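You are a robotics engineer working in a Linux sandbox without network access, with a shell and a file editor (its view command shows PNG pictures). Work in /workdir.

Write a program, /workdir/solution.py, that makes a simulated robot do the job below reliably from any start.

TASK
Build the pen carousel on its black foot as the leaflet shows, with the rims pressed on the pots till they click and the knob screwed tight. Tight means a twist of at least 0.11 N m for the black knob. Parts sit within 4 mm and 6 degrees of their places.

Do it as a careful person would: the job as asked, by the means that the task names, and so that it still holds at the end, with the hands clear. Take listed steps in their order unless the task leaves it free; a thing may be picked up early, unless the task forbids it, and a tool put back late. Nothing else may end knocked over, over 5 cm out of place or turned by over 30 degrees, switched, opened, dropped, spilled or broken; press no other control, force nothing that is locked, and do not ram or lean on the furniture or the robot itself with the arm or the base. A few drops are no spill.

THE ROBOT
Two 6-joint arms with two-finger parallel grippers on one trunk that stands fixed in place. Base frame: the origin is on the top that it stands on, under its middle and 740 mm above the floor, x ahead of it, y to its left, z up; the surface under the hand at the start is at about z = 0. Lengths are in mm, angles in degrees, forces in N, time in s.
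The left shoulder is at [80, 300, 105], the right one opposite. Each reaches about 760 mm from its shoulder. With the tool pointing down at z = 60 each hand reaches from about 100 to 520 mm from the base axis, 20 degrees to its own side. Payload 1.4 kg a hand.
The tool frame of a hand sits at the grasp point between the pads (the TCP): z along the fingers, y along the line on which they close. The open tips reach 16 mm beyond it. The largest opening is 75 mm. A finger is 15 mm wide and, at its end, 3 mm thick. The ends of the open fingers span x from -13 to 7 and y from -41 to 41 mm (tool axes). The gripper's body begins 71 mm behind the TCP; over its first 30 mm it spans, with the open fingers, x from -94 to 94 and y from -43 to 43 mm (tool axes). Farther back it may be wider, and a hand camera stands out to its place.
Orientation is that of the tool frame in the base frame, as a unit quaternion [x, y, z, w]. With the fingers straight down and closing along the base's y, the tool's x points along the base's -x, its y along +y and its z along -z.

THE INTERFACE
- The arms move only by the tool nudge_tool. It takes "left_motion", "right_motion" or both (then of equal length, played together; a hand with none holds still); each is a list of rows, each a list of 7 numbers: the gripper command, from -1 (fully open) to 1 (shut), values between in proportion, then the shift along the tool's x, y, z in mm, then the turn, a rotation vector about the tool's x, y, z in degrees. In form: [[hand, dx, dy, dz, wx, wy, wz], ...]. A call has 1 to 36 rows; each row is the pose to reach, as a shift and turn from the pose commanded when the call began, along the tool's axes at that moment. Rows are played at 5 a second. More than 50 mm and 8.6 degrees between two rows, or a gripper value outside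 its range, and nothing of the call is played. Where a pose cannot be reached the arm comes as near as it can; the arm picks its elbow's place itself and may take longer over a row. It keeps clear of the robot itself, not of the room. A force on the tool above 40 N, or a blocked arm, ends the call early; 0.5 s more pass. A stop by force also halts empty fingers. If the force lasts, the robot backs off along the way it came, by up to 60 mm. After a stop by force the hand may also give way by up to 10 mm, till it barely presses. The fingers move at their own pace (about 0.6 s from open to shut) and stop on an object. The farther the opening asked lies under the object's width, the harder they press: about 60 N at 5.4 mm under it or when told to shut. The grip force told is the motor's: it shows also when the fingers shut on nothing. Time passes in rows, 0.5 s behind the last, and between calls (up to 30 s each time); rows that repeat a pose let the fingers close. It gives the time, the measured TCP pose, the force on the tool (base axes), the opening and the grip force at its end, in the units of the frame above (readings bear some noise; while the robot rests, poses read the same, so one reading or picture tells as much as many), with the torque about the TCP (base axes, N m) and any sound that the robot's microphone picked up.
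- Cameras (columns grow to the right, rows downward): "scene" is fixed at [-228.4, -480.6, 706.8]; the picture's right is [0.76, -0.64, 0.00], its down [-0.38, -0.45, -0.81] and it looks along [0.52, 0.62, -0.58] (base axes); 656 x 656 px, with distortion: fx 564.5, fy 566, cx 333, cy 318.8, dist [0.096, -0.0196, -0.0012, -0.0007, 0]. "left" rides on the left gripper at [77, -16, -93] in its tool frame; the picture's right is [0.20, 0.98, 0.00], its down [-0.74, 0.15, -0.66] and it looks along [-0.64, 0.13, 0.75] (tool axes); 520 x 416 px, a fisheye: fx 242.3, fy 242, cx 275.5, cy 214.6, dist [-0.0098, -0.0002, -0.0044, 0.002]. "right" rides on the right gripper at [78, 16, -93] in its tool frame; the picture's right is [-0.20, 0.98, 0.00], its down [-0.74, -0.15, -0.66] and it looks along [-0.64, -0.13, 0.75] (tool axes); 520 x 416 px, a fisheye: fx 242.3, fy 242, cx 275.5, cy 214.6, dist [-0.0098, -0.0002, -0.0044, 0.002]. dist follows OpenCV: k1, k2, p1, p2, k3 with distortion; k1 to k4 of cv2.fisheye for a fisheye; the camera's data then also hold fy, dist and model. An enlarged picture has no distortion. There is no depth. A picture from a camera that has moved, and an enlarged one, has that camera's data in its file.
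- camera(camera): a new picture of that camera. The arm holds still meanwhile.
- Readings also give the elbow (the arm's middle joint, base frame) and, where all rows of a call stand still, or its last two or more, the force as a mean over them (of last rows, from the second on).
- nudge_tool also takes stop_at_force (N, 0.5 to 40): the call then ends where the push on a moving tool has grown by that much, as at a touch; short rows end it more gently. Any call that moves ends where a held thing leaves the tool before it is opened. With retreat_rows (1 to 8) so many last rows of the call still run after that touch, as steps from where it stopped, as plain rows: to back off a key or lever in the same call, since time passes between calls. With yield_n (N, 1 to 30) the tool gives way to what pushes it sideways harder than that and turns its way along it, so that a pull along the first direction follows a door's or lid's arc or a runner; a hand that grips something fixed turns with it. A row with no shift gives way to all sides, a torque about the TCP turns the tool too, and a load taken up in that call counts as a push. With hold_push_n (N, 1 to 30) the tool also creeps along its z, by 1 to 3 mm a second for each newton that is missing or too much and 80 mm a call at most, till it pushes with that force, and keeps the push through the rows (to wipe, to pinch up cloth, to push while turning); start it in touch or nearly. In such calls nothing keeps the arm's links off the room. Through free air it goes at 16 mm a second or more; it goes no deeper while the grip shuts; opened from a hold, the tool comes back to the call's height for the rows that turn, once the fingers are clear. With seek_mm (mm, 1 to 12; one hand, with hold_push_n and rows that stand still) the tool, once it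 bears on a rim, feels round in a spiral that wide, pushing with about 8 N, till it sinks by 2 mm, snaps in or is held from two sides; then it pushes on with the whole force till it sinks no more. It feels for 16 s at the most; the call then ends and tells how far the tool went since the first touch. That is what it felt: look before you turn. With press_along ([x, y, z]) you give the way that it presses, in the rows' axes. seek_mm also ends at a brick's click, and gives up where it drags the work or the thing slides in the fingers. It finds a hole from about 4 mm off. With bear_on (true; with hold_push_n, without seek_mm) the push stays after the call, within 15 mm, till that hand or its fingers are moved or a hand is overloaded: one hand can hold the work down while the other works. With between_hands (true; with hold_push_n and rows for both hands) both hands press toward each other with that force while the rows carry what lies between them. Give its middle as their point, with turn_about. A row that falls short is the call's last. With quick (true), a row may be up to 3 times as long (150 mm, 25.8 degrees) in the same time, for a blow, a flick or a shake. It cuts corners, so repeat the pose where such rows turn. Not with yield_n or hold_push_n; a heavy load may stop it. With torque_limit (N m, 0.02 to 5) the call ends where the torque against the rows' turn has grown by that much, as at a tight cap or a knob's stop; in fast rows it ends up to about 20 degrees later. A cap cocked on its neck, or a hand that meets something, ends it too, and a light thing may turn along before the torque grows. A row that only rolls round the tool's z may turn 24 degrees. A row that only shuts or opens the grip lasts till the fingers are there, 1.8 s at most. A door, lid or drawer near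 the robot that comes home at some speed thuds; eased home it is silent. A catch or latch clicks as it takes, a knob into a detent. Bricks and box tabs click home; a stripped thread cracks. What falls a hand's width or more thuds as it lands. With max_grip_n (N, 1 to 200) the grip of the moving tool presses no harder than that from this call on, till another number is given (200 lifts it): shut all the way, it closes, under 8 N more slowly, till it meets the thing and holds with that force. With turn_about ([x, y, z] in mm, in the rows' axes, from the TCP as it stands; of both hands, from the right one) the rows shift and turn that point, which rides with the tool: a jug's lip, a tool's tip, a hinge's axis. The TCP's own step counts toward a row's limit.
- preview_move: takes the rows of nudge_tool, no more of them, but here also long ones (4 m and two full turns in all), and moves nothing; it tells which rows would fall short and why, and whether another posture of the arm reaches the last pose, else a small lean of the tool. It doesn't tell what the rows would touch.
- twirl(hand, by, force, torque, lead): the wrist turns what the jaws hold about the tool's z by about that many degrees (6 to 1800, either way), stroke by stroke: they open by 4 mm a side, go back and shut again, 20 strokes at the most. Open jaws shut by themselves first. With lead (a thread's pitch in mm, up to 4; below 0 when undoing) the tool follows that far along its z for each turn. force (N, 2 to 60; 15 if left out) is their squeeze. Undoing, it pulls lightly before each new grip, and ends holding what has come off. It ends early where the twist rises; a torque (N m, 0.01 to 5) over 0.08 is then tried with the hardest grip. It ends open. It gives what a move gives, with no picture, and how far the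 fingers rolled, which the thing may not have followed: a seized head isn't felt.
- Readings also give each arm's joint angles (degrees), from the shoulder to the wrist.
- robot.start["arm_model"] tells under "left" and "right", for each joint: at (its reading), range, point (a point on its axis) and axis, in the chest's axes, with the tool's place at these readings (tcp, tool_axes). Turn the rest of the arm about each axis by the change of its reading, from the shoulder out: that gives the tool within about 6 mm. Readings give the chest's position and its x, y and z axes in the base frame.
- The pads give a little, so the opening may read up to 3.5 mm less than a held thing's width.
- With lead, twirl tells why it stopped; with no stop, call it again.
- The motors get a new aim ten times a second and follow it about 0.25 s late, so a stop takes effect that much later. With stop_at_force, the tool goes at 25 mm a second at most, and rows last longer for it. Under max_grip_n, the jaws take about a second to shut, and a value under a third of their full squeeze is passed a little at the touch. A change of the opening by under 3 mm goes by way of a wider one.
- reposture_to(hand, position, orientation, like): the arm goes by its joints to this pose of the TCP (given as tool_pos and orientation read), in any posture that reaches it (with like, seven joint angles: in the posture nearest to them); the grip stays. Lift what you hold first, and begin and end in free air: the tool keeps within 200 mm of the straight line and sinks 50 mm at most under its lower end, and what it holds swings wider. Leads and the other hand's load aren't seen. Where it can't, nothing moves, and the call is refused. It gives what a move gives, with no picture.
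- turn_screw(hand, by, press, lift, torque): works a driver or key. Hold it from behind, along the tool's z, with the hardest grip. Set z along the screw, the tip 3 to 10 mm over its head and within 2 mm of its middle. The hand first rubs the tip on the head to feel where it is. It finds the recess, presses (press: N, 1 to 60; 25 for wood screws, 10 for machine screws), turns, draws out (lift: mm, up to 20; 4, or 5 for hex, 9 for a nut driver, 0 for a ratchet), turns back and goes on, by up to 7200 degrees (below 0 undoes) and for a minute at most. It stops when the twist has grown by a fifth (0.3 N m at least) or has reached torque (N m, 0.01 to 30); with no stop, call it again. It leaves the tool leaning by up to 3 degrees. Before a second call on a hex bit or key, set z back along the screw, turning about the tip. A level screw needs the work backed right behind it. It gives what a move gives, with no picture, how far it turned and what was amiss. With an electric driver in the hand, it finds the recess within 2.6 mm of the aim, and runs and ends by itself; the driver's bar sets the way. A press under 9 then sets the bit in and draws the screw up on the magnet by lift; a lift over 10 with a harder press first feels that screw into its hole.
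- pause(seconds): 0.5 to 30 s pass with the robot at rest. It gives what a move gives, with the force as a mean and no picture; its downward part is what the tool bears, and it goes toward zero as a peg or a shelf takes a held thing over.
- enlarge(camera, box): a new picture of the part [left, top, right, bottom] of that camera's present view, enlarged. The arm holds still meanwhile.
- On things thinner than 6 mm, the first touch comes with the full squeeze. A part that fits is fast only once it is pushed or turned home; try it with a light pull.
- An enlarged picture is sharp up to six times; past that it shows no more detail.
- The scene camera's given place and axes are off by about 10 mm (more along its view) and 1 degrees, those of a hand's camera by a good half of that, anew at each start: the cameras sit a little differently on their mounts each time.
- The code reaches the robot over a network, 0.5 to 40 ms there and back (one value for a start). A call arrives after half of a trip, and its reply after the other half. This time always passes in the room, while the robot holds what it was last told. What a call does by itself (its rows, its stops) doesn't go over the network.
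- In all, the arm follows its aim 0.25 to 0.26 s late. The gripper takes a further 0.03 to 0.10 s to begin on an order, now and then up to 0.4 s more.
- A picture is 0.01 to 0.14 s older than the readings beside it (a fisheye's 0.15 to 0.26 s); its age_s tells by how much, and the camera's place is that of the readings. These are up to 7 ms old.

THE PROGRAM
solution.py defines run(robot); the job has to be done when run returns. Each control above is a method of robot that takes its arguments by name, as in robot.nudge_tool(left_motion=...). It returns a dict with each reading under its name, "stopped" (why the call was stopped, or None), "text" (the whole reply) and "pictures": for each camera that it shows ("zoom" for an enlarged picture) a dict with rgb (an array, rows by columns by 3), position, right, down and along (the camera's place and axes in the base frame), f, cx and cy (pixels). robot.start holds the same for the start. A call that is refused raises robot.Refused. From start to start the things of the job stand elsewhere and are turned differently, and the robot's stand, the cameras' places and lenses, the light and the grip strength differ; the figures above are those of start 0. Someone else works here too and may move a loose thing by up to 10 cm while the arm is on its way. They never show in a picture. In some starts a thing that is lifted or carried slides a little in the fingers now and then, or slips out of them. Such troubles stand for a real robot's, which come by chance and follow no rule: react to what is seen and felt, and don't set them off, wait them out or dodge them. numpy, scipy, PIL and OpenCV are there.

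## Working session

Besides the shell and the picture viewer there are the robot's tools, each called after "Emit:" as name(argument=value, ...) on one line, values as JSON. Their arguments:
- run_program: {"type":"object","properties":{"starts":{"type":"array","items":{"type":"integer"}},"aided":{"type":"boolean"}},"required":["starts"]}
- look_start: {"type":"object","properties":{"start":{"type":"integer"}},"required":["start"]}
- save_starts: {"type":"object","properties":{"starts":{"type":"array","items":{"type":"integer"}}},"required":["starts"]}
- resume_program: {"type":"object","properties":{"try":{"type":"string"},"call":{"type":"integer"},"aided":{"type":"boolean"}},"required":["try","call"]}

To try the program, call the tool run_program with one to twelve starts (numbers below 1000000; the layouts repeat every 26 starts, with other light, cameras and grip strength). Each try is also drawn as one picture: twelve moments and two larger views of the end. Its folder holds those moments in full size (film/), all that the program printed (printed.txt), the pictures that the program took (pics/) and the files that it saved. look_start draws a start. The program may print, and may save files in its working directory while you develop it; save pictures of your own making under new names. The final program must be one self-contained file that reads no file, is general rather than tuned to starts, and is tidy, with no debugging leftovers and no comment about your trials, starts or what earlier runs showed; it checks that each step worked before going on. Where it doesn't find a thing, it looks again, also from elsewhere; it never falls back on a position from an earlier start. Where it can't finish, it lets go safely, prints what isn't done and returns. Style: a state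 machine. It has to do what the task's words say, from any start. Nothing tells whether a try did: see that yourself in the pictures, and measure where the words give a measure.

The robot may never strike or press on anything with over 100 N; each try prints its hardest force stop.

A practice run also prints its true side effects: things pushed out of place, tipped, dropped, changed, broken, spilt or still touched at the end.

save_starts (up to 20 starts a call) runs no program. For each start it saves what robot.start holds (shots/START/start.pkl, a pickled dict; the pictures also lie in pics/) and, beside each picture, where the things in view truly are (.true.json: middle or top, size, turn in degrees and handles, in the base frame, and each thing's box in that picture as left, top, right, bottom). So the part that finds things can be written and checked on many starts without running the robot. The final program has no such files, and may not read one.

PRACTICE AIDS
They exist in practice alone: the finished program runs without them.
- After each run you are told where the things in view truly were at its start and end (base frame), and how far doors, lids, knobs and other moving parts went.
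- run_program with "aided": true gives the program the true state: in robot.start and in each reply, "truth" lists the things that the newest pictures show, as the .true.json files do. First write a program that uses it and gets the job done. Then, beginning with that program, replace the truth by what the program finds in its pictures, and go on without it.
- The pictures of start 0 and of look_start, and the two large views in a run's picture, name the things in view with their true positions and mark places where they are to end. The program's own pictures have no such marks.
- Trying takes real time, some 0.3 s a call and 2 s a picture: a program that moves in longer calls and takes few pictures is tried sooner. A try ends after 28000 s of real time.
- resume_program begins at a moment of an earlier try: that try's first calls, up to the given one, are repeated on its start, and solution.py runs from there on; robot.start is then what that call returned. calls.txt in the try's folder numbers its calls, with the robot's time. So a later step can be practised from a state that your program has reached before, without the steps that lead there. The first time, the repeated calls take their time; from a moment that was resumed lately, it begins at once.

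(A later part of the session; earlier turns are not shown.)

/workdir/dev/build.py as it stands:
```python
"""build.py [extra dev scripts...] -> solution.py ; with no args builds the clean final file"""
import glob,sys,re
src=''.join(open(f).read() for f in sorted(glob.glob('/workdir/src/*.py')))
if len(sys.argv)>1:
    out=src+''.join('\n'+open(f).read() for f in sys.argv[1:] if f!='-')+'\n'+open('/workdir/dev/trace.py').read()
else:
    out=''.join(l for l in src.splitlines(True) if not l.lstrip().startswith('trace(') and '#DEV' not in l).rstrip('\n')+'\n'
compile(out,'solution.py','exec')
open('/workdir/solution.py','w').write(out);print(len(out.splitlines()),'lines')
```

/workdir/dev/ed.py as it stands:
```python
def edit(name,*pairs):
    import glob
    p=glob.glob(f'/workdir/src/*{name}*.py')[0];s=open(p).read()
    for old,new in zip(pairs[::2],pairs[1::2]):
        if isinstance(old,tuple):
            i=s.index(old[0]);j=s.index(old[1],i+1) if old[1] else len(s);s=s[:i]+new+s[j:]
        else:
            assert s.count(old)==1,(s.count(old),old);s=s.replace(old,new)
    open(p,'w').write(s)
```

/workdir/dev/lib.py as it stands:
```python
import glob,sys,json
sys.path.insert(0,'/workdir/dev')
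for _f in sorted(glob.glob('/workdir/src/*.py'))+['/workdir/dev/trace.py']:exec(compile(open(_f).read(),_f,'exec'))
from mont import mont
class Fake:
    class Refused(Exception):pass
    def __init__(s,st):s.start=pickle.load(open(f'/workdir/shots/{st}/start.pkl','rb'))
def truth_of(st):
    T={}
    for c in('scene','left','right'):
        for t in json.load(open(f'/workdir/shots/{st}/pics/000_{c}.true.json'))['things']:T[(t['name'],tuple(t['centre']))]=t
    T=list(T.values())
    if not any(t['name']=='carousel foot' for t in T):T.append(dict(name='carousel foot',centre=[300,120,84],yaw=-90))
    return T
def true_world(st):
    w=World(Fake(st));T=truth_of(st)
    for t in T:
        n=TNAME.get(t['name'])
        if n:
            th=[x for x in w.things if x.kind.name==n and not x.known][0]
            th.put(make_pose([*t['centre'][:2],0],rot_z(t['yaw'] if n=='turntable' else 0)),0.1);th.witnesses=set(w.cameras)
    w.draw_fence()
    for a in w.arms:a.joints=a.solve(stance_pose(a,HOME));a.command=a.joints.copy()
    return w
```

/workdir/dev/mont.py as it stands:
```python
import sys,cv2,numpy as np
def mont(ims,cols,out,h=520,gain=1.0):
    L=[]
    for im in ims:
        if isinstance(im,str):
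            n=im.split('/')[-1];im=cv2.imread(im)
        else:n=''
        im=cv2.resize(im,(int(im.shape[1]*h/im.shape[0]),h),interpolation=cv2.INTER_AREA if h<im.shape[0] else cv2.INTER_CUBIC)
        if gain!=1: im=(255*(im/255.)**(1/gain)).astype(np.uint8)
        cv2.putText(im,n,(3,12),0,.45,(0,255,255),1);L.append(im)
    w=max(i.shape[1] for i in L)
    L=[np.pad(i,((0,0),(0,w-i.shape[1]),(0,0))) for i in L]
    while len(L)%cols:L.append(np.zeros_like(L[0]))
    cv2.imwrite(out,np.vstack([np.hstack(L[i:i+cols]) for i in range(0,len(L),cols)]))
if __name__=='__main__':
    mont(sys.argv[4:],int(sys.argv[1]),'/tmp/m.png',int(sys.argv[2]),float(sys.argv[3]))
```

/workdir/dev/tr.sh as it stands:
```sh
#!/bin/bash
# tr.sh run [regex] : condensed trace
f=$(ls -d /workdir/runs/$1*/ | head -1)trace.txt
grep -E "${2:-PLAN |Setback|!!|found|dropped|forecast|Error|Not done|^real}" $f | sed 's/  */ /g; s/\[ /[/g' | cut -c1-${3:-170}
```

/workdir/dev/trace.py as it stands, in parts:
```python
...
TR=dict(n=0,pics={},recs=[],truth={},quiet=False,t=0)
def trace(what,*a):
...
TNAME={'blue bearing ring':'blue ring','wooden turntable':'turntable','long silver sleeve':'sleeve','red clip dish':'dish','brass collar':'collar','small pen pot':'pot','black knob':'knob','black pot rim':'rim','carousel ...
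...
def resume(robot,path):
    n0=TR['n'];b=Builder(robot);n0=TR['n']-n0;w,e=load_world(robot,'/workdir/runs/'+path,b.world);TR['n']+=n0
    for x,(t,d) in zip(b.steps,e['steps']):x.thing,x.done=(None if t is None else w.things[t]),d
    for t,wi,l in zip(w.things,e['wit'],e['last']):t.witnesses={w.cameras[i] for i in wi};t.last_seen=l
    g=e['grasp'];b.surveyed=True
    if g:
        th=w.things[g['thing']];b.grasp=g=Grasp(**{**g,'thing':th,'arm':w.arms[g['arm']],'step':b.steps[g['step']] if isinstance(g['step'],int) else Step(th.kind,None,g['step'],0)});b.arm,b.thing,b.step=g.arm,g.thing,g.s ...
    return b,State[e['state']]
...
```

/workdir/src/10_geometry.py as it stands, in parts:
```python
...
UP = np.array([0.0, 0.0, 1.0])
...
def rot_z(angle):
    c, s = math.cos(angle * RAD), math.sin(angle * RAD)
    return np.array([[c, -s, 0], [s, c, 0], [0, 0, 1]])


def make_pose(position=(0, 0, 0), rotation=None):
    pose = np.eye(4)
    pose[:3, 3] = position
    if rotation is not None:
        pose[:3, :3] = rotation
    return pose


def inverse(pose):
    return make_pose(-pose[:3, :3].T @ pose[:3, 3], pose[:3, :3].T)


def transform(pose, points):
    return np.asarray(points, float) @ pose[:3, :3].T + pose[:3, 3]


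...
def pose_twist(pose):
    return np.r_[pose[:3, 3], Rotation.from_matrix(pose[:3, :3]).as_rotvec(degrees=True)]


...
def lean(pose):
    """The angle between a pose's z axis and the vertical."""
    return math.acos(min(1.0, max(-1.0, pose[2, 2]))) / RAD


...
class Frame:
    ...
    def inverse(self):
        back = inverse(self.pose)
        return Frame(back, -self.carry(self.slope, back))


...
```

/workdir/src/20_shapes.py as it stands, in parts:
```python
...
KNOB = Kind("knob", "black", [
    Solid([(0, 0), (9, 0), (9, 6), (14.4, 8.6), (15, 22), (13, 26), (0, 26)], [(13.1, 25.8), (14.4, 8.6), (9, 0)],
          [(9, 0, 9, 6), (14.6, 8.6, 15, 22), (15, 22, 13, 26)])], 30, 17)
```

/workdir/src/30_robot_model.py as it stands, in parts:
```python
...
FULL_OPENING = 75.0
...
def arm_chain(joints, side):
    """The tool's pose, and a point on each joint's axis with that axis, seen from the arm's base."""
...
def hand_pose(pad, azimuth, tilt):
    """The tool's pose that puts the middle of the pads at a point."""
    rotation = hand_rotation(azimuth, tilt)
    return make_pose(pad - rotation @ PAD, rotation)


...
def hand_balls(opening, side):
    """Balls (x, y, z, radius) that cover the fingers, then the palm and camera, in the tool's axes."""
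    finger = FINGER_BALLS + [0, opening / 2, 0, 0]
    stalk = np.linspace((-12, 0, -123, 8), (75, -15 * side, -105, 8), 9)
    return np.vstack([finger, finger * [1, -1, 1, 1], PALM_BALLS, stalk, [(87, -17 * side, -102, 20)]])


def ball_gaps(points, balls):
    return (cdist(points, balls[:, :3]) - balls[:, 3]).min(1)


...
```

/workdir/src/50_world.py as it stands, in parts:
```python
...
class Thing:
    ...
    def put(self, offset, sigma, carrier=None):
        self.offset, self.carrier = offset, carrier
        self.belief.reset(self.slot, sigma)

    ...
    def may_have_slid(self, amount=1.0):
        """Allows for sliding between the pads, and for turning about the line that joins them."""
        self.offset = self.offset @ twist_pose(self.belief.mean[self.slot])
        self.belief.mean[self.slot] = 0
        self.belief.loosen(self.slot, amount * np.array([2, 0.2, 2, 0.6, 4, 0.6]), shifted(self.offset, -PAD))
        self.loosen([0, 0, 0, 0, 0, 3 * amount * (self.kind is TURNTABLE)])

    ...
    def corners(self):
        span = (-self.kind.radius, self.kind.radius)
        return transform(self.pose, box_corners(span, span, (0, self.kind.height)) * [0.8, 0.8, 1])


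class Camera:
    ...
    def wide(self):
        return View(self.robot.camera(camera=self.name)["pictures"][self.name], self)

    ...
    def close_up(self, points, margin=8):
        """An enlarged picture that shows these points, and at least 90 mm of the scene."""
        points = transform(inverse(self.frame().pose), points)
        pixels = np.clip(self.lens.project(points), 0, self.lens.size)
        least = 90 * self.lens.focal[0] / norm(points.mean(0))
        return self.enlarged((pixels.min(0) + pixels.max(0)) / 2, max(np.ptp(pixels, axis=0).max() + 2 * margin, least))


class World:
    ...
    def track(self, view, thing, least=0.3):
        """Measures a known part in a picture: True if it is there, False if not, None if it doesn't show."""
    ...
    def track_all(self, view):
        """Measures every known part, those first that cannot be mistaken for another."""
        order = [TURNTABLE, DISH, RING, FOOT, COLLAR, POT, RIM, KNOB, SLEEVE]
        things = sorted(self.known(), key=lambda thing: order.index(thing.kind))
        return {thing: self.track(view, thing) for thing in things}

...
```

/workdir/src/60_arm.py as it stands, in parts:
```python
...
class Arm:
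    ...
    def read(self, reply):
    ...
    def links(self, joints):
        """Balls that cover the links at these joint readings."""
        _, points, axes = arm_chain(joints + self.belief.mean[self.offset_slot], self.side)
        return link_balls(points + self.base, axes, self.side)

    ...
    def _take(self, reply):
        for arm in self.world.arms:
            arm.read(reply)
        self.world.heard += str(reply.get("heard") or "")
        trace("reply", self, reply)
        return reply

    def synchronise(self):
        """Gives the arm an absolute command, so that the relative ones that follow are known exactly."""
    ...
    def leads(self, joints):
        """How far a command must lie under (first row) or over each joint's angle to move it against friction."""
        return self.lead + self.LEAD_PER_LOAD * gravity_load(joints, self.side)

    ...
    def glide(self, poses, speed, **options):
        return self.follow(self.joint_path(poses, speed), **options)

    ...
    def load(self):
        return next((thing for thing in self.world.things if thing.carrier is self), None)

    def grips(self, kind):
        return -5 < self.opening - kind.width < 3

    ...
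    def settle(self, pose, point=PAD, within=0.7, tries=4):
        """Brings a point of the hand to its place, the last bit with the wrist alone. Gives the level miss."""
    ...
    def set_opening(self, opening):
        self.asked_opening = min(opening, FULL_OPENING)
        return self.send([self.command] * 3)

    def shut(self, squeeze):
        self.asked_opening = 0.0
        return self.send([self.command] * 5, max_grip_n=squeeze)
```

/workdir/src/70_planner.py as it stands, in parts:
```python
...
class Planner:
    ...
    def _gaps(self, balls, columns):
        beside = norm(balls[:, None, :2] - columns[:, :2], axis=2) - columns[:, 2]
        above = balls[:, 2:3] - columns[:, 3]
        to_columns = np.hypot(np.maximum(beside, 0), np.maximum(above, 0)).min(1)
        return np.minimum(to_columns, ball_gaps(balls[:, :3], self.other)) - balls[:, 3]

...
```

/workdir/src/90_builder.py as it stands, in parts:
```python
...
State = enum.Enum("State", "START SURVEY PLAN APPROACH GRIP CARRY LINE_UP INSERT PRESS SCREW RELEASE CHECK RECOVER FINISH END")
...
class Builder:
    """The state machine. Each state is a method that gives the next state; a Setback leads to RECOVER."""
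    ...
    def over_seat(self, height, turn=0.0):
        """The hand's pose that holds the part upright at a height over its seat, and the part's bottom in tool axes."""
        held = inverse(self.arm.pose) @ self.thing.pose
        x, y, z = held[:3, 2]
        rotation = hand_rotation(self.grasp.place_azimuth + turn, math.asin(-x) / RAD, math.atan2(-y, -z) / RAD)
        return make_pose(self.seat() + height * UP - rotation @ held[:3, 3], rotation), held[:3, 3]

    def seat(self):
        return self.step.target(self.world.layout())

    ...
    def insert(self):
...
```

```bash
cd /workdir && tail -3 runs/015_start0/calls.txt | cut -c1-150; cat > /tmp/e.py <<'E'
import sys;sys.path.insert(0,'/workdir/dev')
from ed import edit
edit('geometry',"import enum\n","import enum\nimport functools\n")
edit('robot_model',"def hand_balls(","@functools.lru_cache\ndef hand_balls(",
"def link_balls(",'''def own_gap(joints, side):
    """The room between the hand, fully open, and its own arm's base and upper arm."""
    tool, points, _ = arm_chain(joints, side)
    hand = hand_balls(FULL_OPENING, side)
    arm = np.vstack([np.linspace((0, 0, -70, 46), (0, 0, 0, 46), 3), np.linspace((*points[1], 40), (*points[2], 40), 9)])
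    return (ball_gaps(transform(tool, hand[:, :3]), arm) - hand[:, 3]).min()


def link_balls(''')
edit('planner',"        gaps = np.minimum(self._gaps(hand, self.columns), ball_gaps(hand[:, :3], links[:8]) - hand[:, 3] - 6)\n","        gaps = self._gaps(hand, self.columns)\n",
"floor, wall)","floor, wall,\n                  own_gap(joints, self.arm.side) - 10)","STROKE = 90.0","STROKE = 120.0")
edit('world',"    def track_all(self, view):","    def track_all(self, view, but=None):","for thing in things}","for thing in things if thing is not but}")
E
python3 /tmp/e.py
cat > dev/x4.py <<'E'
def xscrew(self):
    arm,w,thing=self.arm,self.world,self.thing
    def look(tag):
        thing.may_have_slid(0.3);w.track(arm.camera.close_up(thing.corners(),15),thing)
        off=thing.position-self.seat();trace(tag,'off',off,'lean',round(lean(thing.pose),1),'F',arm.force,'T',arm.torque,'w',arm.opening);trace('truth',w,[thing,w.foot]);return off[2]
    h=look('start')
    for stroke in range(30):
        a0=0 if stroke==0 else 15
        if h>1.4:
            poses=[self.over_seat(h-1,t)[0] for t in np.linspace(a0,-105,25)]
            ok=arm.glide(poses,38,free=False,torque_limit=0.08)
            trace('turned',stroke,ok,pose_twist(inverse(arm.pose)@poses[-1]),arm.torque)
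        else:
            for a in np.arange(a0,-105,-8):
                poses=[self.over_seat(h-0.5,t)[0] for t in np.linspace(a,a-8,3)[1:]]
                ok=arm.glide(poses,20,free=False);res=pose_twist(inverse(arm.pose)@poses[-1])
                trace('step',stroke,a-8,ok,res,arm.torque);
                if res[5]>1 or abs(arm.torque[2])>.12:
                    look('resist')
                if res[5]>1.5:return State.END
            look('end')
        P=thing.pose;arm.set_opening(42);thing.put(inverse(w.foot.pose)@P,[1,1,1,2,2,0],w.foot)
        arm.glide([hand_pose(self.seat()+(h+17)*UP,self.grasp.place_azimuth+t,self.grasp.tilt) for t in np.linspace(-105,15,25)],38)
        w.track_all(arm.camera.wide(),thing)
        arm.settle(hand_pose(thing.position+17*UP,self.grasp.place_azimuth+15,self.grasp.tilt),within=1.2,tries=2)
        arm.shut(5)
        if not arm.grips(KNOB):return State.END
        thing.put(inverse(arm.pose)@thing.pose,[.5,.5,.5,.7,.7,0],arm);h=look('gripped')
        if h<1.4:trace('STATE','SCREW',self)
    return State.END
Builder.screw=xscrew
def run(robot):
    b,s=resume(robot,'015_start0/ck448.pkl');b.run(s)
E
python3 dev/build.py dev/x4.py
```

```text
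446 658.0 s nudge_tool
447 660.5 s nudge_tool
448 660.5 s camera
2130 lines
```

Emit:
resume_program(try="015_start0", call=448, aided=true)

```text
start 0: the program ran to its end; ended at 1132 s after 224 calls; force stops 0; side effects: carousel knob is still touched; picture: runs/016_start0/film.png
truly, at the start (base frame, mm): blue bearing ring middle [442.0, 318.0, 6.0], turned -170.0 degrees; wooden turntable middle [310.0, 420.0, 19.0], turned -90.0 degrees; long silver sleeve middle [439.0, 423.0, 31.0], turned -17.0 degrees; red clip dish middle [123.0, 133.0, 8.0], turned 106.0 degrees; brass collar middle [462.0, 267.0, 13.0], turned -63.0 degrees; small pen pot middle [235.0, -54.0, 43.0], turned -7.0 degrees; small pen pot middle [314.0, 85.0, 43.0], turned -82.0 degrees; small pen pot middle [416.0, 164.0, 43.0], turned -150.0 degrees; black knob middle [184.0, 291.0, 13.0], turned -152.0 degrees; black pot rim middle [143.0, 21.0, 6.0], turned -146.0 degrees; black pot rim middle [351.0, -3.0, 6.0], turned 98.0 degrees; black pot rim middle [455.0, 6.0, 6.0], turned 81.0 degrees; yellow foam core middle [365.0, -190.0, 7.0], turned -90.0 degrees; carousel foot middle [300.0, 220.0, 84.0], turned -90.0 degrees; white sole plate middle [445.0, -190.0, 9.0], turned -90.0 degrees; eraser shell middle [285.0, -190.0, 10.0], turned -90.0 degrees
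truly, at the end (base frame, mm): wooden turntable middle [300.0, 220.0, 47.0], turned -90.0 degrees; long silver sleeve middle [300.0, 220.0, 97.0], turned -17.0 degrees; red clip dish middle [300.0, 220.0, 136.0], turned 120.0 degrees; brass collar middle [300.0, 220.0, 145.0], turned -34.0 degrees; small pen pot middle [354.0, 220.0, 77.0], turned 69.0 degrees; small pen pot middle [272.0, 172.0, 77.0], turned -82.0 degrees; small pen pot middle [270.0, 268.0, 77.0], turned 179.0 degrees; black knob middle [300.0, 220.0, 172.0], turned 167.0 degrees; black pot rim middle [272.0, 172.0, 117.0], turned -147.0 degrees; black pot rim middle [270.0, 268.0, 117.0], turned 114.0 degrees; black pot rim middle [354.0, 220.0, 117.0], turned 81.0 degrees; carousel foot middle [300.0, 220.0, 84.0], turned -90.0 degrees; round magnet middle [210.0, -230.0, 6.0], turned 90.0 degrees; round magnet middle [210.0, -175.0, 6.0], turned 90.0 degrees; eraser shell middle [285.0, -190.0, 10.0], turned -90.0 degrees; round magnet middle [210.0, -120.0, 6.0], turned 90.0 degrees
      truth knob 300 220 172 tilt 0 yaw 167 z 160 185 err 12.8 3.4 0.4 lean 0.1 
      truth foot 300 220 84 tilt 0 yaw -90 z 0 168 err 13.0 3.1 0.6 lean 0.1 
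real 590 cpu 16 calls 672 t 1132.5
```

```bash
cd /workdir && dev/tr.sh 016 'Setback|off |turned|step|!!|truth knob' 150 | sed 's/ err.*//; s/truth knob 300 220//' > /tmp/o.txt; head -14 /tmp/o.txt; echo ...; grep -c . /tmp/o.txt; grep '!!' /tmp/o.txt | head; grep turned /tmp/o.txt | awk '{print $5}' | tr '\n' ' '; tail -32 /tmp/o.txt; cat runs/016_start0/printed.txt | tail -3; ls runs/016_start0 | grep -v ck
```

```text
 #451 t=0 start off [1.01 0.81 6.29] lean 0.3 F [0.6 0. 0.3] T [-0.01 0.01 -0.02] w 29.0
  177 tilt 0 yaw -16 z 164 190
 !! call 452 stopped in row 8 (left hand): the torque grew by the amount asked; the commanded pose is now the measured one ['stopped in row 8 (left ha
 #453 t=665 turned 0 False [-0.83 5.56 1.68 27.79 0.59 48.46] [0.21 -0.08 0.03]
 #459 t=676 gripped off [0.06 0.74 6.48] lean 0.2 F [0.6 -0.1 1. ] T [-0.01 -0.01 0.03] w 29.5
  177 tilt 0 yaw -65 z 164 189
 #460 t=684 turned 1 True [0.67 -0.12 -0.44 -0.25 0.26 -0.04] [0.01 0.02 0.06]
 #465 t=693 gripped off [0.21 0.23 6.36] lean 0.1 F [-0.3 -0.6 0. ] T [0.04 0.01 0. ] w 29.3
  176 tilt 0 yaw 177 z 164 189
 #466 t=701 turned 2 True [0.89 0.17 -0.33 -0.18 0.28 -0.06] [0.01 0.04 0.02]
 #471 t=710 gripped off [0.01 0.26 5.95] lean 0.1 F [0.6 0.3 0.1] T [0.02 -0.01 -0.01] w 29.1
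  176 tilt 0 yaw 57 z 163 189
 #472 t=718 turned 3 True [0.78 0.13 -0.22 -0.11 0.18 0.17] [0.05 0.05 0.03]
 #477 t=726 gripped off [-0.07 0.36 5.57] lean 0.2 F [0.2 -0.2 0. ] T [0.01 -0.05 0. ] w 29.3
...
109
 !! call 452 stopped in row 8 (left hand): the torque grew by the amount asked; the commanded pose is now the measured one ['stopped in row 8 (left ha
 !! call 542 stopped in row 3 (left hand): the torque grew by the amount asked; the commanded pose is now the measured one ['stopped in row 3 (left ha
 !! call 550 stopped in row 3 (left hand): the torque grew by the amount asked; the commanded pose is now the measured one ['stopped in row 3 (left ha
 !! call 558 stopped in row 3 (left hand): the torque grew by the amount asked; the commanded pose is now the measured one ['stopped in row 3 (left ha
 !! call 566 stopped in row 3 (left hand): the torque grew by the amount asked; the commanded pose is now the measured one ['stopped in row 3 (left ha
 !! call 574 stopped in row 3 (left hand): the torque grew by the amount asked; the commanded pose is now the measured one ['stopped in row 3 (left ha
 !! call 583 stopped in row 3 (left hand): the torque grew by the amount asked; the commanded pose is now the measured one ['stopped in row 3 (left ha
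 !! call 591 stopped in row 3 (left hand): the torque grew by the amount asked; the commanded pose is now the measured one ['stopped in row 3 (left ha
 !! call 599 stopped in row 3 (left hand): the torque grew by the amount asked; the commanded pose is now the measured one ['stopped in row 3 (left ha
 !! call 607 stopped in row 3 (left hand): the torque grew by the amount asked; the commanded pose is now the measured one ['stopped in row 3 (left ha
False True True True True True True True True True True True True True False False False False False False False False False False False False False False False False  !! call 607 stopped in row 3 (left hand): the torque grew by the amount asked; the commanded pose is now the measured one ['stopped in row 3 (left ha
 #608 t=1016 turned 22 False [-7.71 4.53 5.19 58.83 0.6 102.51] [0.07 0.03 0.01]
 #614 t=1029 gripped off [-0.64 -0.43 1.86] lean 0.2 F [-0.4 0.3 0.6] T [0. 0.05 0.02] w 29.3
  172 tilt 0 yaw 169 z 160 185
 !! call 615 stopped in row 3 (left hand): the torque grew by the amount asked; the commanded pose is now the measured one ['stopped in row 3 (left ha
 #616 t=1031 turned 23 False [-6.96 3.83 4.63 58.87 0.41 102.76] [0.02 0.02 0.01]
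 #622 t=1043 gripped off [0.14 0.29 1.94] lean 0.2 F [0.8 0.6 0.3] T [-0.01 0.04 0.01] w 29.1
  172 tilt 0 yaw 169 z 160 185
 !! call 623 stopped in row 3 (left hand): the torque grew by the amount asked; the commanded pose is now the measured one ['stopped in row 3 (left ha
 #624 t=1045 turned 24 False [-7.56 5.23 4.79 58.84 0.22 102.73] [0. -0.01 0.04]
 #630 t=1057 gripped off [-0.22 0.06 1.79] lean 0.0 F [-0.1 -0.1 0.3] T [-0.02 0.07 0.01] w 29.3
  172 tilt 0 yaw 167 z 160 185
 !! call 631 stopped in row 3 (left hand): the torque grew by the amount asked; the commanded pose is now the measured one ['stopped in row 3 (left ha
 #632 t=1059 turned 25 False [-6.41 4.26 4.45 58.71 0.69 102.15] [0.02 0. -0.01]
 #638 t=1072 gripped off [-0.65 -0.89 1.82] lean 0.0 F [-0.5 -0.1 0.7] T [0.03 0.04 -0.01] w 29.1
  172 tilt 0 yaw 167 z 160 185
 !! call 639 stopped in row 3 (left hand): the torque grew by the amount asked; the commanded pose is now the measured one ['stopped in row 3 (left ha
 #640 t=1073 turned 26 False [-6.85 4.28 4.68 58.4 0.38 102.49] [0.03 0.02 0.02]
 #646 t=1086 gripped off [-0.49 -0.52 2.16] lean 0.1 F [-0.4 0.7 0.4] T [-0.02 0.01 0.02] w 29.3
  172 tilt 0 yaw 167 z 160 185
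 !! call 647 stopped in row 3 (left hand): the torque grew by the amount asked; the commanded pose is now the measured one ['stopped in row 3 (left ha
 #648 t=1088 turned 27 False [-6.67 3.58 4.43 58.77 0.36 102.24] [0.02 0. -0.03]
 #654 t=1100 gripped off [-0.56 -0.29 1.92] lean 0.2 F [0. 1.9 0.3] T [0.01 0.02 0.05] w 29.3
  172 tilt 0 yaw 167 z 160 185
 !! call 655 stopped in row 3 (left hand): the torque grew by the amount asked; the commanded pose is now the measured one ['stopped in row 3 (left ha
 #656 t=1102 turned 28 False [-6. 4.01 4.13 57.93 1.32 101.45] [0.03 0.05 0. ]
 #663 t=1117 gripped off [-0.14 -0.19 2.03] lean 0.1 F [-0.8 -0.8 0.9] T [0.02 0.02 -0.02] w 29.3
  172 tilt 0 yaw 167 z 160 185
 !! call 664 stopped in row 3 (left hand): the torque grew by the amount asked; the commanded pose is now the measured one ['stopped in row 3 (left ha
 #665 t=1119 turned 29 False [-5.7 3.9 4.03 59.18 0.98 101.94] [0.04 0.04 -0.01]
 #672 t=1132 gripped off [-0.24 0.41 1.78] lean 0.1 F [0.1 -0.2 -0.2] T [0.03 -0.01 0.03] w 29.1
  172 tilt 0 yaw 167 z 160 185
      truth foot 300 220 84 tilt 0 yaw -90 z 0 168 err 13.0 3.1 0.6 lean 0.1 
real 590 cpu 16 calls 672 t 1132.5

calls.txt
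film
film.png
log.pkl
pics
printed.txt
solution.py
trace.txt
```

```bash
cd /workdir && grep -v '!!' /tmp/o.txt | sed -n '34,68p' | cut -c1-110; python3 - <<'E'
import pickle
L=pickle.load(open('/workdir/runs/016_start0/log.pkl','rb'))['log']
r=L[542-448][2];print(r['text'][-400:]);print([t for t in L[-1][2]['truth'] if 'knob' in t['name'] or 'collar' in t['name'] or 'dish' in t['name']])
E
```

```text
 #521 t=844 gripped off [0.16 0.44 3.19] lean 0.2 F [-0.5 -0.2 -0.3] T [0.06 0.09 0. ] w 29.3
  173 tilt 0 yaw -175 z 161 186
 #522 t=852 turned 11 True [0.76 0.28 -0.19 -0.11 0.3 -0.12] [0. 0.03 0.01]
 #528 t=862 gripped off [-0.34 0.2 2.77] lean 0.1 F [-0.9 0.9 0. ] T [-0.01 0.04 0. ] w 29.3
  173 tilt 0 yaw 66 z 160 186
 #529 t=869 turned 12 True [0.19 0.12 0.09 -0.02 -0.03 0.02] [-0.03 0.09 -0.01]
 #534 t=878 gripped off [0.04 0.59 2.53] lean 0.2 F [-0.8 -0.6 -0.2] T [-0.01 -0.03 0. ] w 29.3
  173 tilt 0 yaw -54 z 160 185
 #535 t=886 turned 13 True [0.42 0.55 -0.49 0.02 0.11 0.07] [-0.01 0.03 0. ]
 #541 t=896 gripped off [-0.7 -0.98 2.31] lean 0.1 F [-0.1 0.1 -0.5] T [0.01 0.03 -0.03] w 29.3
  172 tilt 0 yaw -172 z 160 185
 #543 t=898 turned 14 False [-7.5 4.39 4.87 55.27 1.84 99.08] [0.06 0.03 -0.03]
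 #549 t=911 gripped off [-0.82 -0.65 2.16] lean 0.1 F [0.9 0.1 1.5] T [-0.04 0. -0.04] w 29.3
  172 tilt 0 yaw -177 z 160 185
 #551 t=913 turned 15 False [-6.52 3.5 4.4 57.83 0.55 101.7 ] [0. 0.03 0.07]
 #557 t=926 gripped off [-0.47 -0.32 2.05] lean 0.2 F [0. 1.3 -0.3] T [-0.03 -0.03 -0.05] w 29.3
  172 tilt 0 yaw -179 z 160 185
 #559 t=928 turned 16 False [-6.24 3.67 4.1 58.39 0.21 102.04] [0. 0. 0.02]
 #565 t=940 gripped off [-0.54 0.02 2.01] lean 0.1 F [-0.6 0.3 0.6] T [-0.03 -0.01 0.03] w 29.3
  172 tilt 0 yaw 179 z 160 185
 #567 t=942 turned 17 False [-6.01 3.19 4.03 58.41 0.65 102.28] [0. 0.01 0.06]
 #573 t=955 gripped off [-0.1 0.27 2.01] lean 0.1 F [1.2 -0.3 1.6] T [0.04 0.06 0.04] w 29.3
  172 tilt 0 yaw 177 z 160 185
 #575 t=957 turned 18 False [-6.77 4.53 4.86 58.83 0.53 102.13] [0.03 0.01 -0.01]
 #582 t=971 gripped off [0.14 0.51 1.82] lean 0.3 F [0. 0.3 1.1] T [-0.03 -0.04 0.01] w 29.3
  172 tilt 0 yaw 175 z 160 185
 #584 t=973 turned 19 False [-6.77 4.55 4.5 59.35 0.53 102.06] [0.05 0.06 0.02]
 #590 t=985 gripped off [-0.35 -0.13 1.83] lean 0.3 F [0.8 0.9 0.8] T [-0.02 0. -0.01] w 29.3
  172 tilt 0 yaw 174 z 160 185
 #592 t=987 turned 20 False [-6.84 3.88 4.62 59.19 0.69 102.43] [0.08 0.04 0.02]
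 #598 t=1000 gripped off [0.07 0.58 1.98] lean 0.2 F [0.1 0.7 0.2] T [-0.03 0. 0. ] w 29.1
  172 tilt 0 yaw 172 z 160 185
 #600 t=1002 turned 21 False [-6.74 4.43 4.66 58.85 0.34 102.8 ] [0.07 0.06 -0.01]
 #606 t=1014 gripped off [-0.32 0.04 1.88] lean 0.2 F [-0.4 0.7 -0.3] T [-0.02 0. -0.02] w 29.3
  172 tilt 0 yaw 170 z 160 185
 63.6
right_grasp_force: 0.1
right_joint angles: [29.2, -34.8, 0.0, 101.2, 82.0, 90.3, 3.6]
right_elbow: [-54.0, -364.0, 322.2]
left joints allow a turn about the tool's z of: [200.0, -50.0]
chest position: [-0.0, -0.0, 105.1]
chest axes: [[1.0, 0.0, 0.0], [0.0, 1.0, 0.0], [0.0, 0.0, 1.0]]
stopped in row 3 (left hand): the torque grew by the amount asked; the commanded pose is now the measured one
[{'name': 'red clip dish', 'centre': [300.0, 220.0, 136.0], 'size': [53.0, 53.0, 15.0], 'yaw': 120.0, 'tilt': 0, 'foot_top_z': [128.0, 143.0]}, {'name': 'brass collar', 'centre': [300.0, 220.0, 145.0], 'size': [19.0, 19.0, 26.0], 'yaw': -34.0, 'tilt': 0, 'foot_top_z': [132.0, 158.0]}, {'name': 'black knob', 'centre': [300.0, 220.0, 172.0], 'size': [30.0, 30.0, 26.0], 'yaw': 167.0, 'tilt': 0, 'foot_top_z': [160.0, 185.0]}]
```

```bash
cd /workdir && cat > dev/x4.py <<'E'
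def run(robot):
    self,s=resume(robot,'015_start0/ck448.pkl');arm,w,thing=self.arm,self.world,self.thing
    for a in w.arms:a.read(robot.start)
    arm.synchronise();arm.shut(25)
    thing.may_have_slid(1);w.track(arm.camera.close_up(thing.corners(),15),thing);w.track_all(arm.camera.wide(),thing)
    P0=arm.pose;c=thing.position;print('off',c-self.seat())
    def about(t):return make_pose(c,rot_z(-t))@make_pose(-c)@P0
    for t in np.arange(2,70,2):
        ok=arm.glide([about(t)],20,free=False);res=pose_twist(about(t)@inverse(arm.pose))[3:]
        r=robot.pause(seconds=0.6);arm._take(r);robot.camera(camera='left')
        T={TNAME.get(x['name']):x for x in TR['truth']}
        print('step',t,'res',res,'strain',arm.command-arm.joints-arm.leads(arm.joints).mean(0),'T',arm.torque,'F',arm.force,'w',arm.opening,'knob',T['knob']['yaw'],'foot',T.get('foot',{}).get('yaw'),w.heard)
        if 'crack' in w.heard or abs(T.get('foot',{}).get('yaw',-90)+90)>8:break
E
python3 dev/build.py dev/x4.py
```

```text
2110 lines
```

Emit:
resume_program(try="016_start0", call=541, aided=true)

```text
start 0: the program ran to its end; ended at 1000 s after 109 calls; force stops 0; side effects: carousel knob is still touched; picture: runs/017_start0/film.png
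truly, at the start (base frame, mm): blue bearing ring middle [442.0, 318.0, 6.0], turned -170.0 degrees; wooden turntable middle [310.0, 420.0, 19.0], turned -90.0 degrees; long silver sleeve middle [439.0, 423.0, 31.0], turned -17.0 degrees; red clip dish middle [123.0, 133.0, 8.0], turned 106.0 degrees; brass collar middle [462.0, 267.0, 13.0], turned -63.0 degrees; small pen pot middle [235.0, -54.0, 43.0], turned -7.0 degrees; small pen pot middle [314.0, 85.0, 43.0], turned -82.0 degrees; small pen pot middle [416.0, 164.0, 43.0], turned -150.0 degrees; black knob middle [184.0, 291.0, 13.0], turned -152.0 degrees; black pot rim middle [143.0, 21.0, 6.0], turned -146.0 degrees; black pot rim middle [351.0, -3.0, 6.0], turned 98.0 degrees; black pot rim middle [455.0, 6.0, 6.0], turned 81.0 degrees; yellow foam core middle [365.0, -190.0, 7.0], turned -90.0 degrees; carousel foot middle [300.0, 220.0, 84.0], turned -90.0 degrees; white sole plate middle [445.0, -190.0, 9.0], turned -90.0 degrees; eraser shell middle [285.0, -190.0, 10.0], turned -90.0 degrees
truly, at the end (base frame, mm): wooden turntable middle [296.0, 222.0, 47.0], turned -96.0 degrees; long silver sleeve middle [297.0, 222.0, 97.0], turned -24.0 degrees; red clip dish middle [296.0, 222.0, 136.0], turned 114.0 degrees; brass collar middle [297.0, 221.0, 145.0], turned -41.0 degrees; small pen pot middle [350.0, 215.0, 77.0], turned 62.0 degrees; small pen pot middle [263.0, 177.0, 77.0], turned -89.0 degrees; small pen pot middle [272.0, 273.0, 77.0], turned 172.0 degrees; black knob middle [296.0, 222.0, 172.0], turned 154.0 degrees; black pot rim middle [263.0, 177.0, 117.0], turned -154.0 degrees; black pot rim middle [272.0, 273.0, 117.0], turned 108.0 degrees; black pot rim middle [350.0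, 215.0, 117.0], turned 74.0 degrees; carousel foot middle [296.0, 222.0, 84.0], turned -99.0 degrees; round magnet middle [210.0, -230.0, 6.0], turned 90.0 degrees; round magnet middle [210.0, -175.0, 6.0], turned 90.0 degrees; eraser shell middle [285.0, -190.0, 10.0], turned -90.0 degrees; round magnet middle [210.0, -120.0, 6.0], turned 90.0 degrees
step 66 res [ 0.86 -0.32 -3.07] strain [-0.07 -0.06  0.08  0.04 -0.67 -3.  ] T [0.13 0.06 0.45] F [-0.1 -1.8  0.5] w 28.7 knob 156.0 foot -97.0 
step 68 res [ 0.84 -0.4  -2.99] strain [-0.03  0.07 -0.   -0.04 -0.68 -2.95] T [ 0.17 -0.04  0.43] F [-0.5 -2.2 -0.7] w 28.7 knob 154.0 foot -99.0 
real 259 cpu 2 calls 557 t 999.5
```

```bash
cd /workdir && dev/tr.sh 017 'step|off|!!|Error' 190
```

```text
off [-0.46 -0.4 1.96]
step 2 res [-0.24 -0.18 -0.25] strain [0.04 -0.31 0.24 -0.31 -0.09 -0.05] T [0.11 0.31 -0.01] F [2.9 -0.6 0.9] w 28.8 knob -174.0 foot -90.0 
step 4 res [-0.32 -0.08 -0.09] strain [-0.05 -0.23 0.12 -0.2 -0.28 -0. ] T [0.17 0.26 -0.08] F [0.2 -1.6 -0.1] w 28.8 knob -176.0 foot -90.0 
step 6 res [-0.29 -0.21 0.14] strain [0.06 -0.17 0.1 -0.14 -0.12 0.24] T [0.19 0.18 0.02] F [1.2 -2.3 1.4] w 28.8 knob -178.0 foot -90.0 
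step 8 res [-0.39 0.03 -0.15] strain [-0.12 -0.12 0.04 -0.17 -0.42 -0.11] T [0.23 0.2 0.07] F [0.7 -1.5 1.1] w 28.8 knob -179.0 foot -90.0 
step 10 res [-0.32 -0.16 -0.28] strain [-0.01 -0.27 0.2 -0.33 -0.28 -0.26] T [0.03 0.07 0.1 ] F [0.1 -1.2 0.9] w 28.8 knob 179.0 foot -90.0 
step 12 res [-0.15 0.12 -0.31] strain [-0. 0. -0.04 -0.05 -0.27 -0.29] T [0.08 0.02 0.09] F [-0.2 -1.4 -0.2] w 28.8 knob 178.0 foot -90.0 
step 14 res [-0.28 0.19 -0.19] strain [-0.12 0.06 -0.14 0.02 -0.42 -0.23] T [0.18 0.13 0.05] F [0.3 -1. -0.3] w 28.8 knob 176.0 foot -90.0 
step 16 res [-0.21 0.14 -0.92] strain [-0.18 -0.18 0.14 -0.36 -0.57 -0.96] T [-0.18 -0.18 -0.01] F [-0.1 0.4 0.3] w 28.8 knob 175.0 foot -90.0 
step 18 res [0.06 0.17 -1.02] strain [-0.03 -0.02 0.04 -0.26 -0.39 -1.19] T [-0.15 -0.1 0.08] F [-1. 0.2 0.5] w 28.8 knob 173.0 foot -90.0 
step 20 res [0.28 0.18 -1.21] strain [0. -0.02 0.04 -0.23 -0.24 -1.19] T [-0.03 -0.02 0.15] F [-0.4 -0.9 0.5] w 28.8 knob 171.0 foot -90.0 
step 22 res [0.32 0.1 -1.15] strain [-0.04 -0.06 0.07 -0.27 -0.19 -1.3 ] T [-0.03 -0.04 0.07] F [0.1 -0.5 -0.2] w 28.8 knob 170.0 foot -90.0 
step 24 res [0.38 0.21 -1.2 ] strain [0.12 0.11 -0.12 -0.06 -0.16 -1.18] T [0. 0. 0.19] F [-1.1 -0.4 0.5] w 28.8 knob 168.0 foot -90.0 
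step 26 res [0.44 0.1 -0.93] strain [0. 0.02 0. -0.1 -0.03 -1.07] T [-0.1 -0.04 0.05] F [-1.1 0.1 1. ] w 28.8 knob 166.0 foot -90.0 
step 28 res [0.45 0.01 -1.06] strain [0.07 -0.06 0.1 -0.22 -0.02 -1.14] T [-0.1 -0.03 0.14] F [-0.6 -0.5 0.5] w 28.8 knob 164.0 foot -90.0 
step 30 res [0.39 0.18 -1.37] strain [-0.14 0.01 -0. -0.19 -0.37 -1.59] T [0.04 0.07 0.23] F [0.4 0.3 0.7] w 28.8 knob 163.0 foot -90.0 
step 32 res [0.49 0.41 -2. ] strain [-0.02 0.15 -0.14 -0.08 -0.61 -2.14] T [-0.04 0.04 0.28] F [-0.8 -0.4 -0.1] w 28.8 knob 163.0 foot -90.0 
step 34 res [0.63 0.08 -2.38] strain [0.04 -0.16 0.19 -0.38 -0.52 -2.47] T [-0.15 0.05 0.29] F [0.8 -0.8 1.6] w 28.8 knob 163.0 foot -90.0 
step 36 res [0.73 0.19 -2.55] strain [-0.07 -0.09 0.09 -0.2 -0.63 -2.51] T [0.21 0.05 0.33] F [0.3 -1.5 0.2] w 28.8 knob 163.0 foot -90.0 
step 38 res [0.65 0.38 -2.2 ] strain [0.02 0.05 -0.08 0.13 -0.56 -2.12] T [-0.09 0.07 0.23] F [0.1 -0.8 -0.3] w 28.8 knob 163.0 foot -91.0 
step 40 res [0.61 0.24 -2.3 ] strain [0.01 -0.18 0.12 -0.02 -0.62 -2.23] T [-0.1 0.09 0.25] F [1.2 -0.2 0.2] w 28.8 knob 163.0 foot -91.0 
step 42 res [0.61 0.2 -2.3 ] strain [0.01 -0.25 0.17 0.01 -0.63 -2.22] T [-0.1 0.07 0.21] F [0.4 -0.7 0.6] w 28.8 knob 163.0 foot -91.0 
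step 44 res [0.61 0.56 -2.31] strain [-0.05 0.01 -0.1 0.39 -0.78 -2.2 ] T [-0.08 0.09 0.2 ] F [1.3 0.1 0.2] w 28.8 knob 162.0 foot -91.0 
step 46 res [0.63 0.33 -2.07] strain [0.11 -0.19 0.05 0.33 -0.51 -1.88] T [-0.05 0.04 0.2 ] F [0.8 -0.6 1. ] w 28.8 knob 162.0 foot -91.0 
step 48 res [0.55 0.23 -2.01] strain [0.05 -0.22 0.13 0.22 -0.55 -1.85] T [-0.09 0.07 0.22] F [2.2 -0.3 0.2] w 28.8 knob 162.0 foot -91.0 
step 50 res [0.31 0.21 -1.85] strain [-0.08 -0.39 0.25 0.2 -0.73 -1.71] T [0.01 0.04 0.17] F [1.6 -1.3 -0.8] w 28.6 knob 162.0 foot -91.0 
step 52 res [0.47 0.41 -2.11] strain [0.18 -0.22 0.01 0.55 -0.62 -1.78] T [-0.07 0.02 0.25] F [0.6 -0.8 0.1] w 28.6 knob 162.0 foot -91.0 
step 54 res [0.64 0.35 -2.54] strain [-0.18 -0.29 0.13 0.45 -0.91 -2.63] T [0.04 0.14 0.34] F [1.5 0.2 0. ] w 28.6 knob 162.0 foot -91.0 
step 56 res [0.75 0.28 -2.68] strain [-0.02 -0.26 0.12 0.47 -0.72 -2.47] T [0.13 0.07 0.37] F [0.7 -1.4 -0.1] w 28.6 knob 162.0 foot -91.0 
step 58 res [0.75 0.1 -2.71] strain [0.1 -0.17 0.05 0.36 -0.62 -2.42] T [-0.1 0.19 0.34] F [0.7 -0.9 -0.5] w 28.6 knob 160.0 foot -93.0 
step 60 res [0.82 -0.03 -2.78] strain [-0.08 -0.12 0.07 0.19 -0.72 -2.87] T [0.12 0.03 0.39] F [0.8 -1.1 0.6] w 28.6 knob 159.0 foot -94.0 
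step 62 res [0.8 -0.17 -3.12] strain [-0.24 -0.12 0.11 0.07 -0.94 -3.21] T [-0.08 0.14 0.41] F [0.3 -0.6 0.4] w 28.6 knob 158.0 foot -95.0 
step 64 res [0.9 -0.25 -2.88] strain [-0.12 -0.12 0.13 0.02 -0.65 -2.86] T [0.18 -0.04 0.47] F [-1.3 -1.2 -0.2] w 28.6 knob 157.0 foot -96.0 
step 66 res [0.86 -0.32 -3.07] strain [-0.07 -0.06 0.08 0.04 -0.67 -3. ] T [0.13 0.06 0.45] F [-0.1 -1.8 0.5] w 28.7 knob 156.0 foot -97.0 
step 68 res [0.84 -0.4 -2.99] strain [-0.03 0.07 -0. -0.04 -0.68 -2.95] T [0.17 -0.04 0.43] F [-0.5 -2.2 -0.7] w 28.7 knob 154.0 foot -99.0 
```

```bash
cd /workdir && python3 - <<'E'
import sys;sys.path.insert(0,'/workdir/dev')
from lib import *
for st in range(13):
    T=truth_of(st);print(st,[(t['name'][:8],t['yaw']) for t in T if 'turntable' in t['name'] or 'foot' in t['name'] or 'eraser' in t['name']],end='; ')
print(json.load(open('shots/1/pics/000_scene.true.json')).keys())
E
python3 -c "
import cv2;im=cv2.imread('/workdir/runs/017_start0/film.png');print(im.shape);cv2.imwrite('/tmp/m.png',cv2.resize(im[600:],None,fx=1.3,fy=1.3))"
```

```text
0 [('wooden t', -90.0), ('carousel', -90.0), ('eraser s', -90.0)]; 1 [('wooden t', -95.0), ('eraser s', -90.0), ('carousel', -90)]; 2 [('wooden t', -98.0), ('eraser s', -90.0), ('carousel', -90)]; 3 [('wooden t', 168.0), ('carousel', -90.0), ('eraser s', -90.0)]; 4 [('wooden t', 136.0), ('carousel', -135.0)]; 5 [('wooden t', -113.0), ('eraser s', -90.0), ('carousel', -90)]; 6 [('wooden t', -90.0), ('eraser s', -90.0), ('carousel', -90)]; 7 [('wooden t', -85.0), ('eraser s', -90.0), ('carousel', -90)]; 8 [('wooden t', -170.0), ('eraser s', -90.0), ('carousel', -90)]; 9 [('wooden t', -96.0), ('eraser s', -90.0), ('carousel', -90)]; 10 [('wooden t', -138.0), ('carousel', -135.0)]; 11 [('wooden t', -95.0), ('carousel',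 -90.0), ('eraser s', -90.0)]; 12 [('wooden t', -173.0), ('carousel', -135.0)]; dict_keys(['time_s', 'things'])
(1000, 1280, 3)
```

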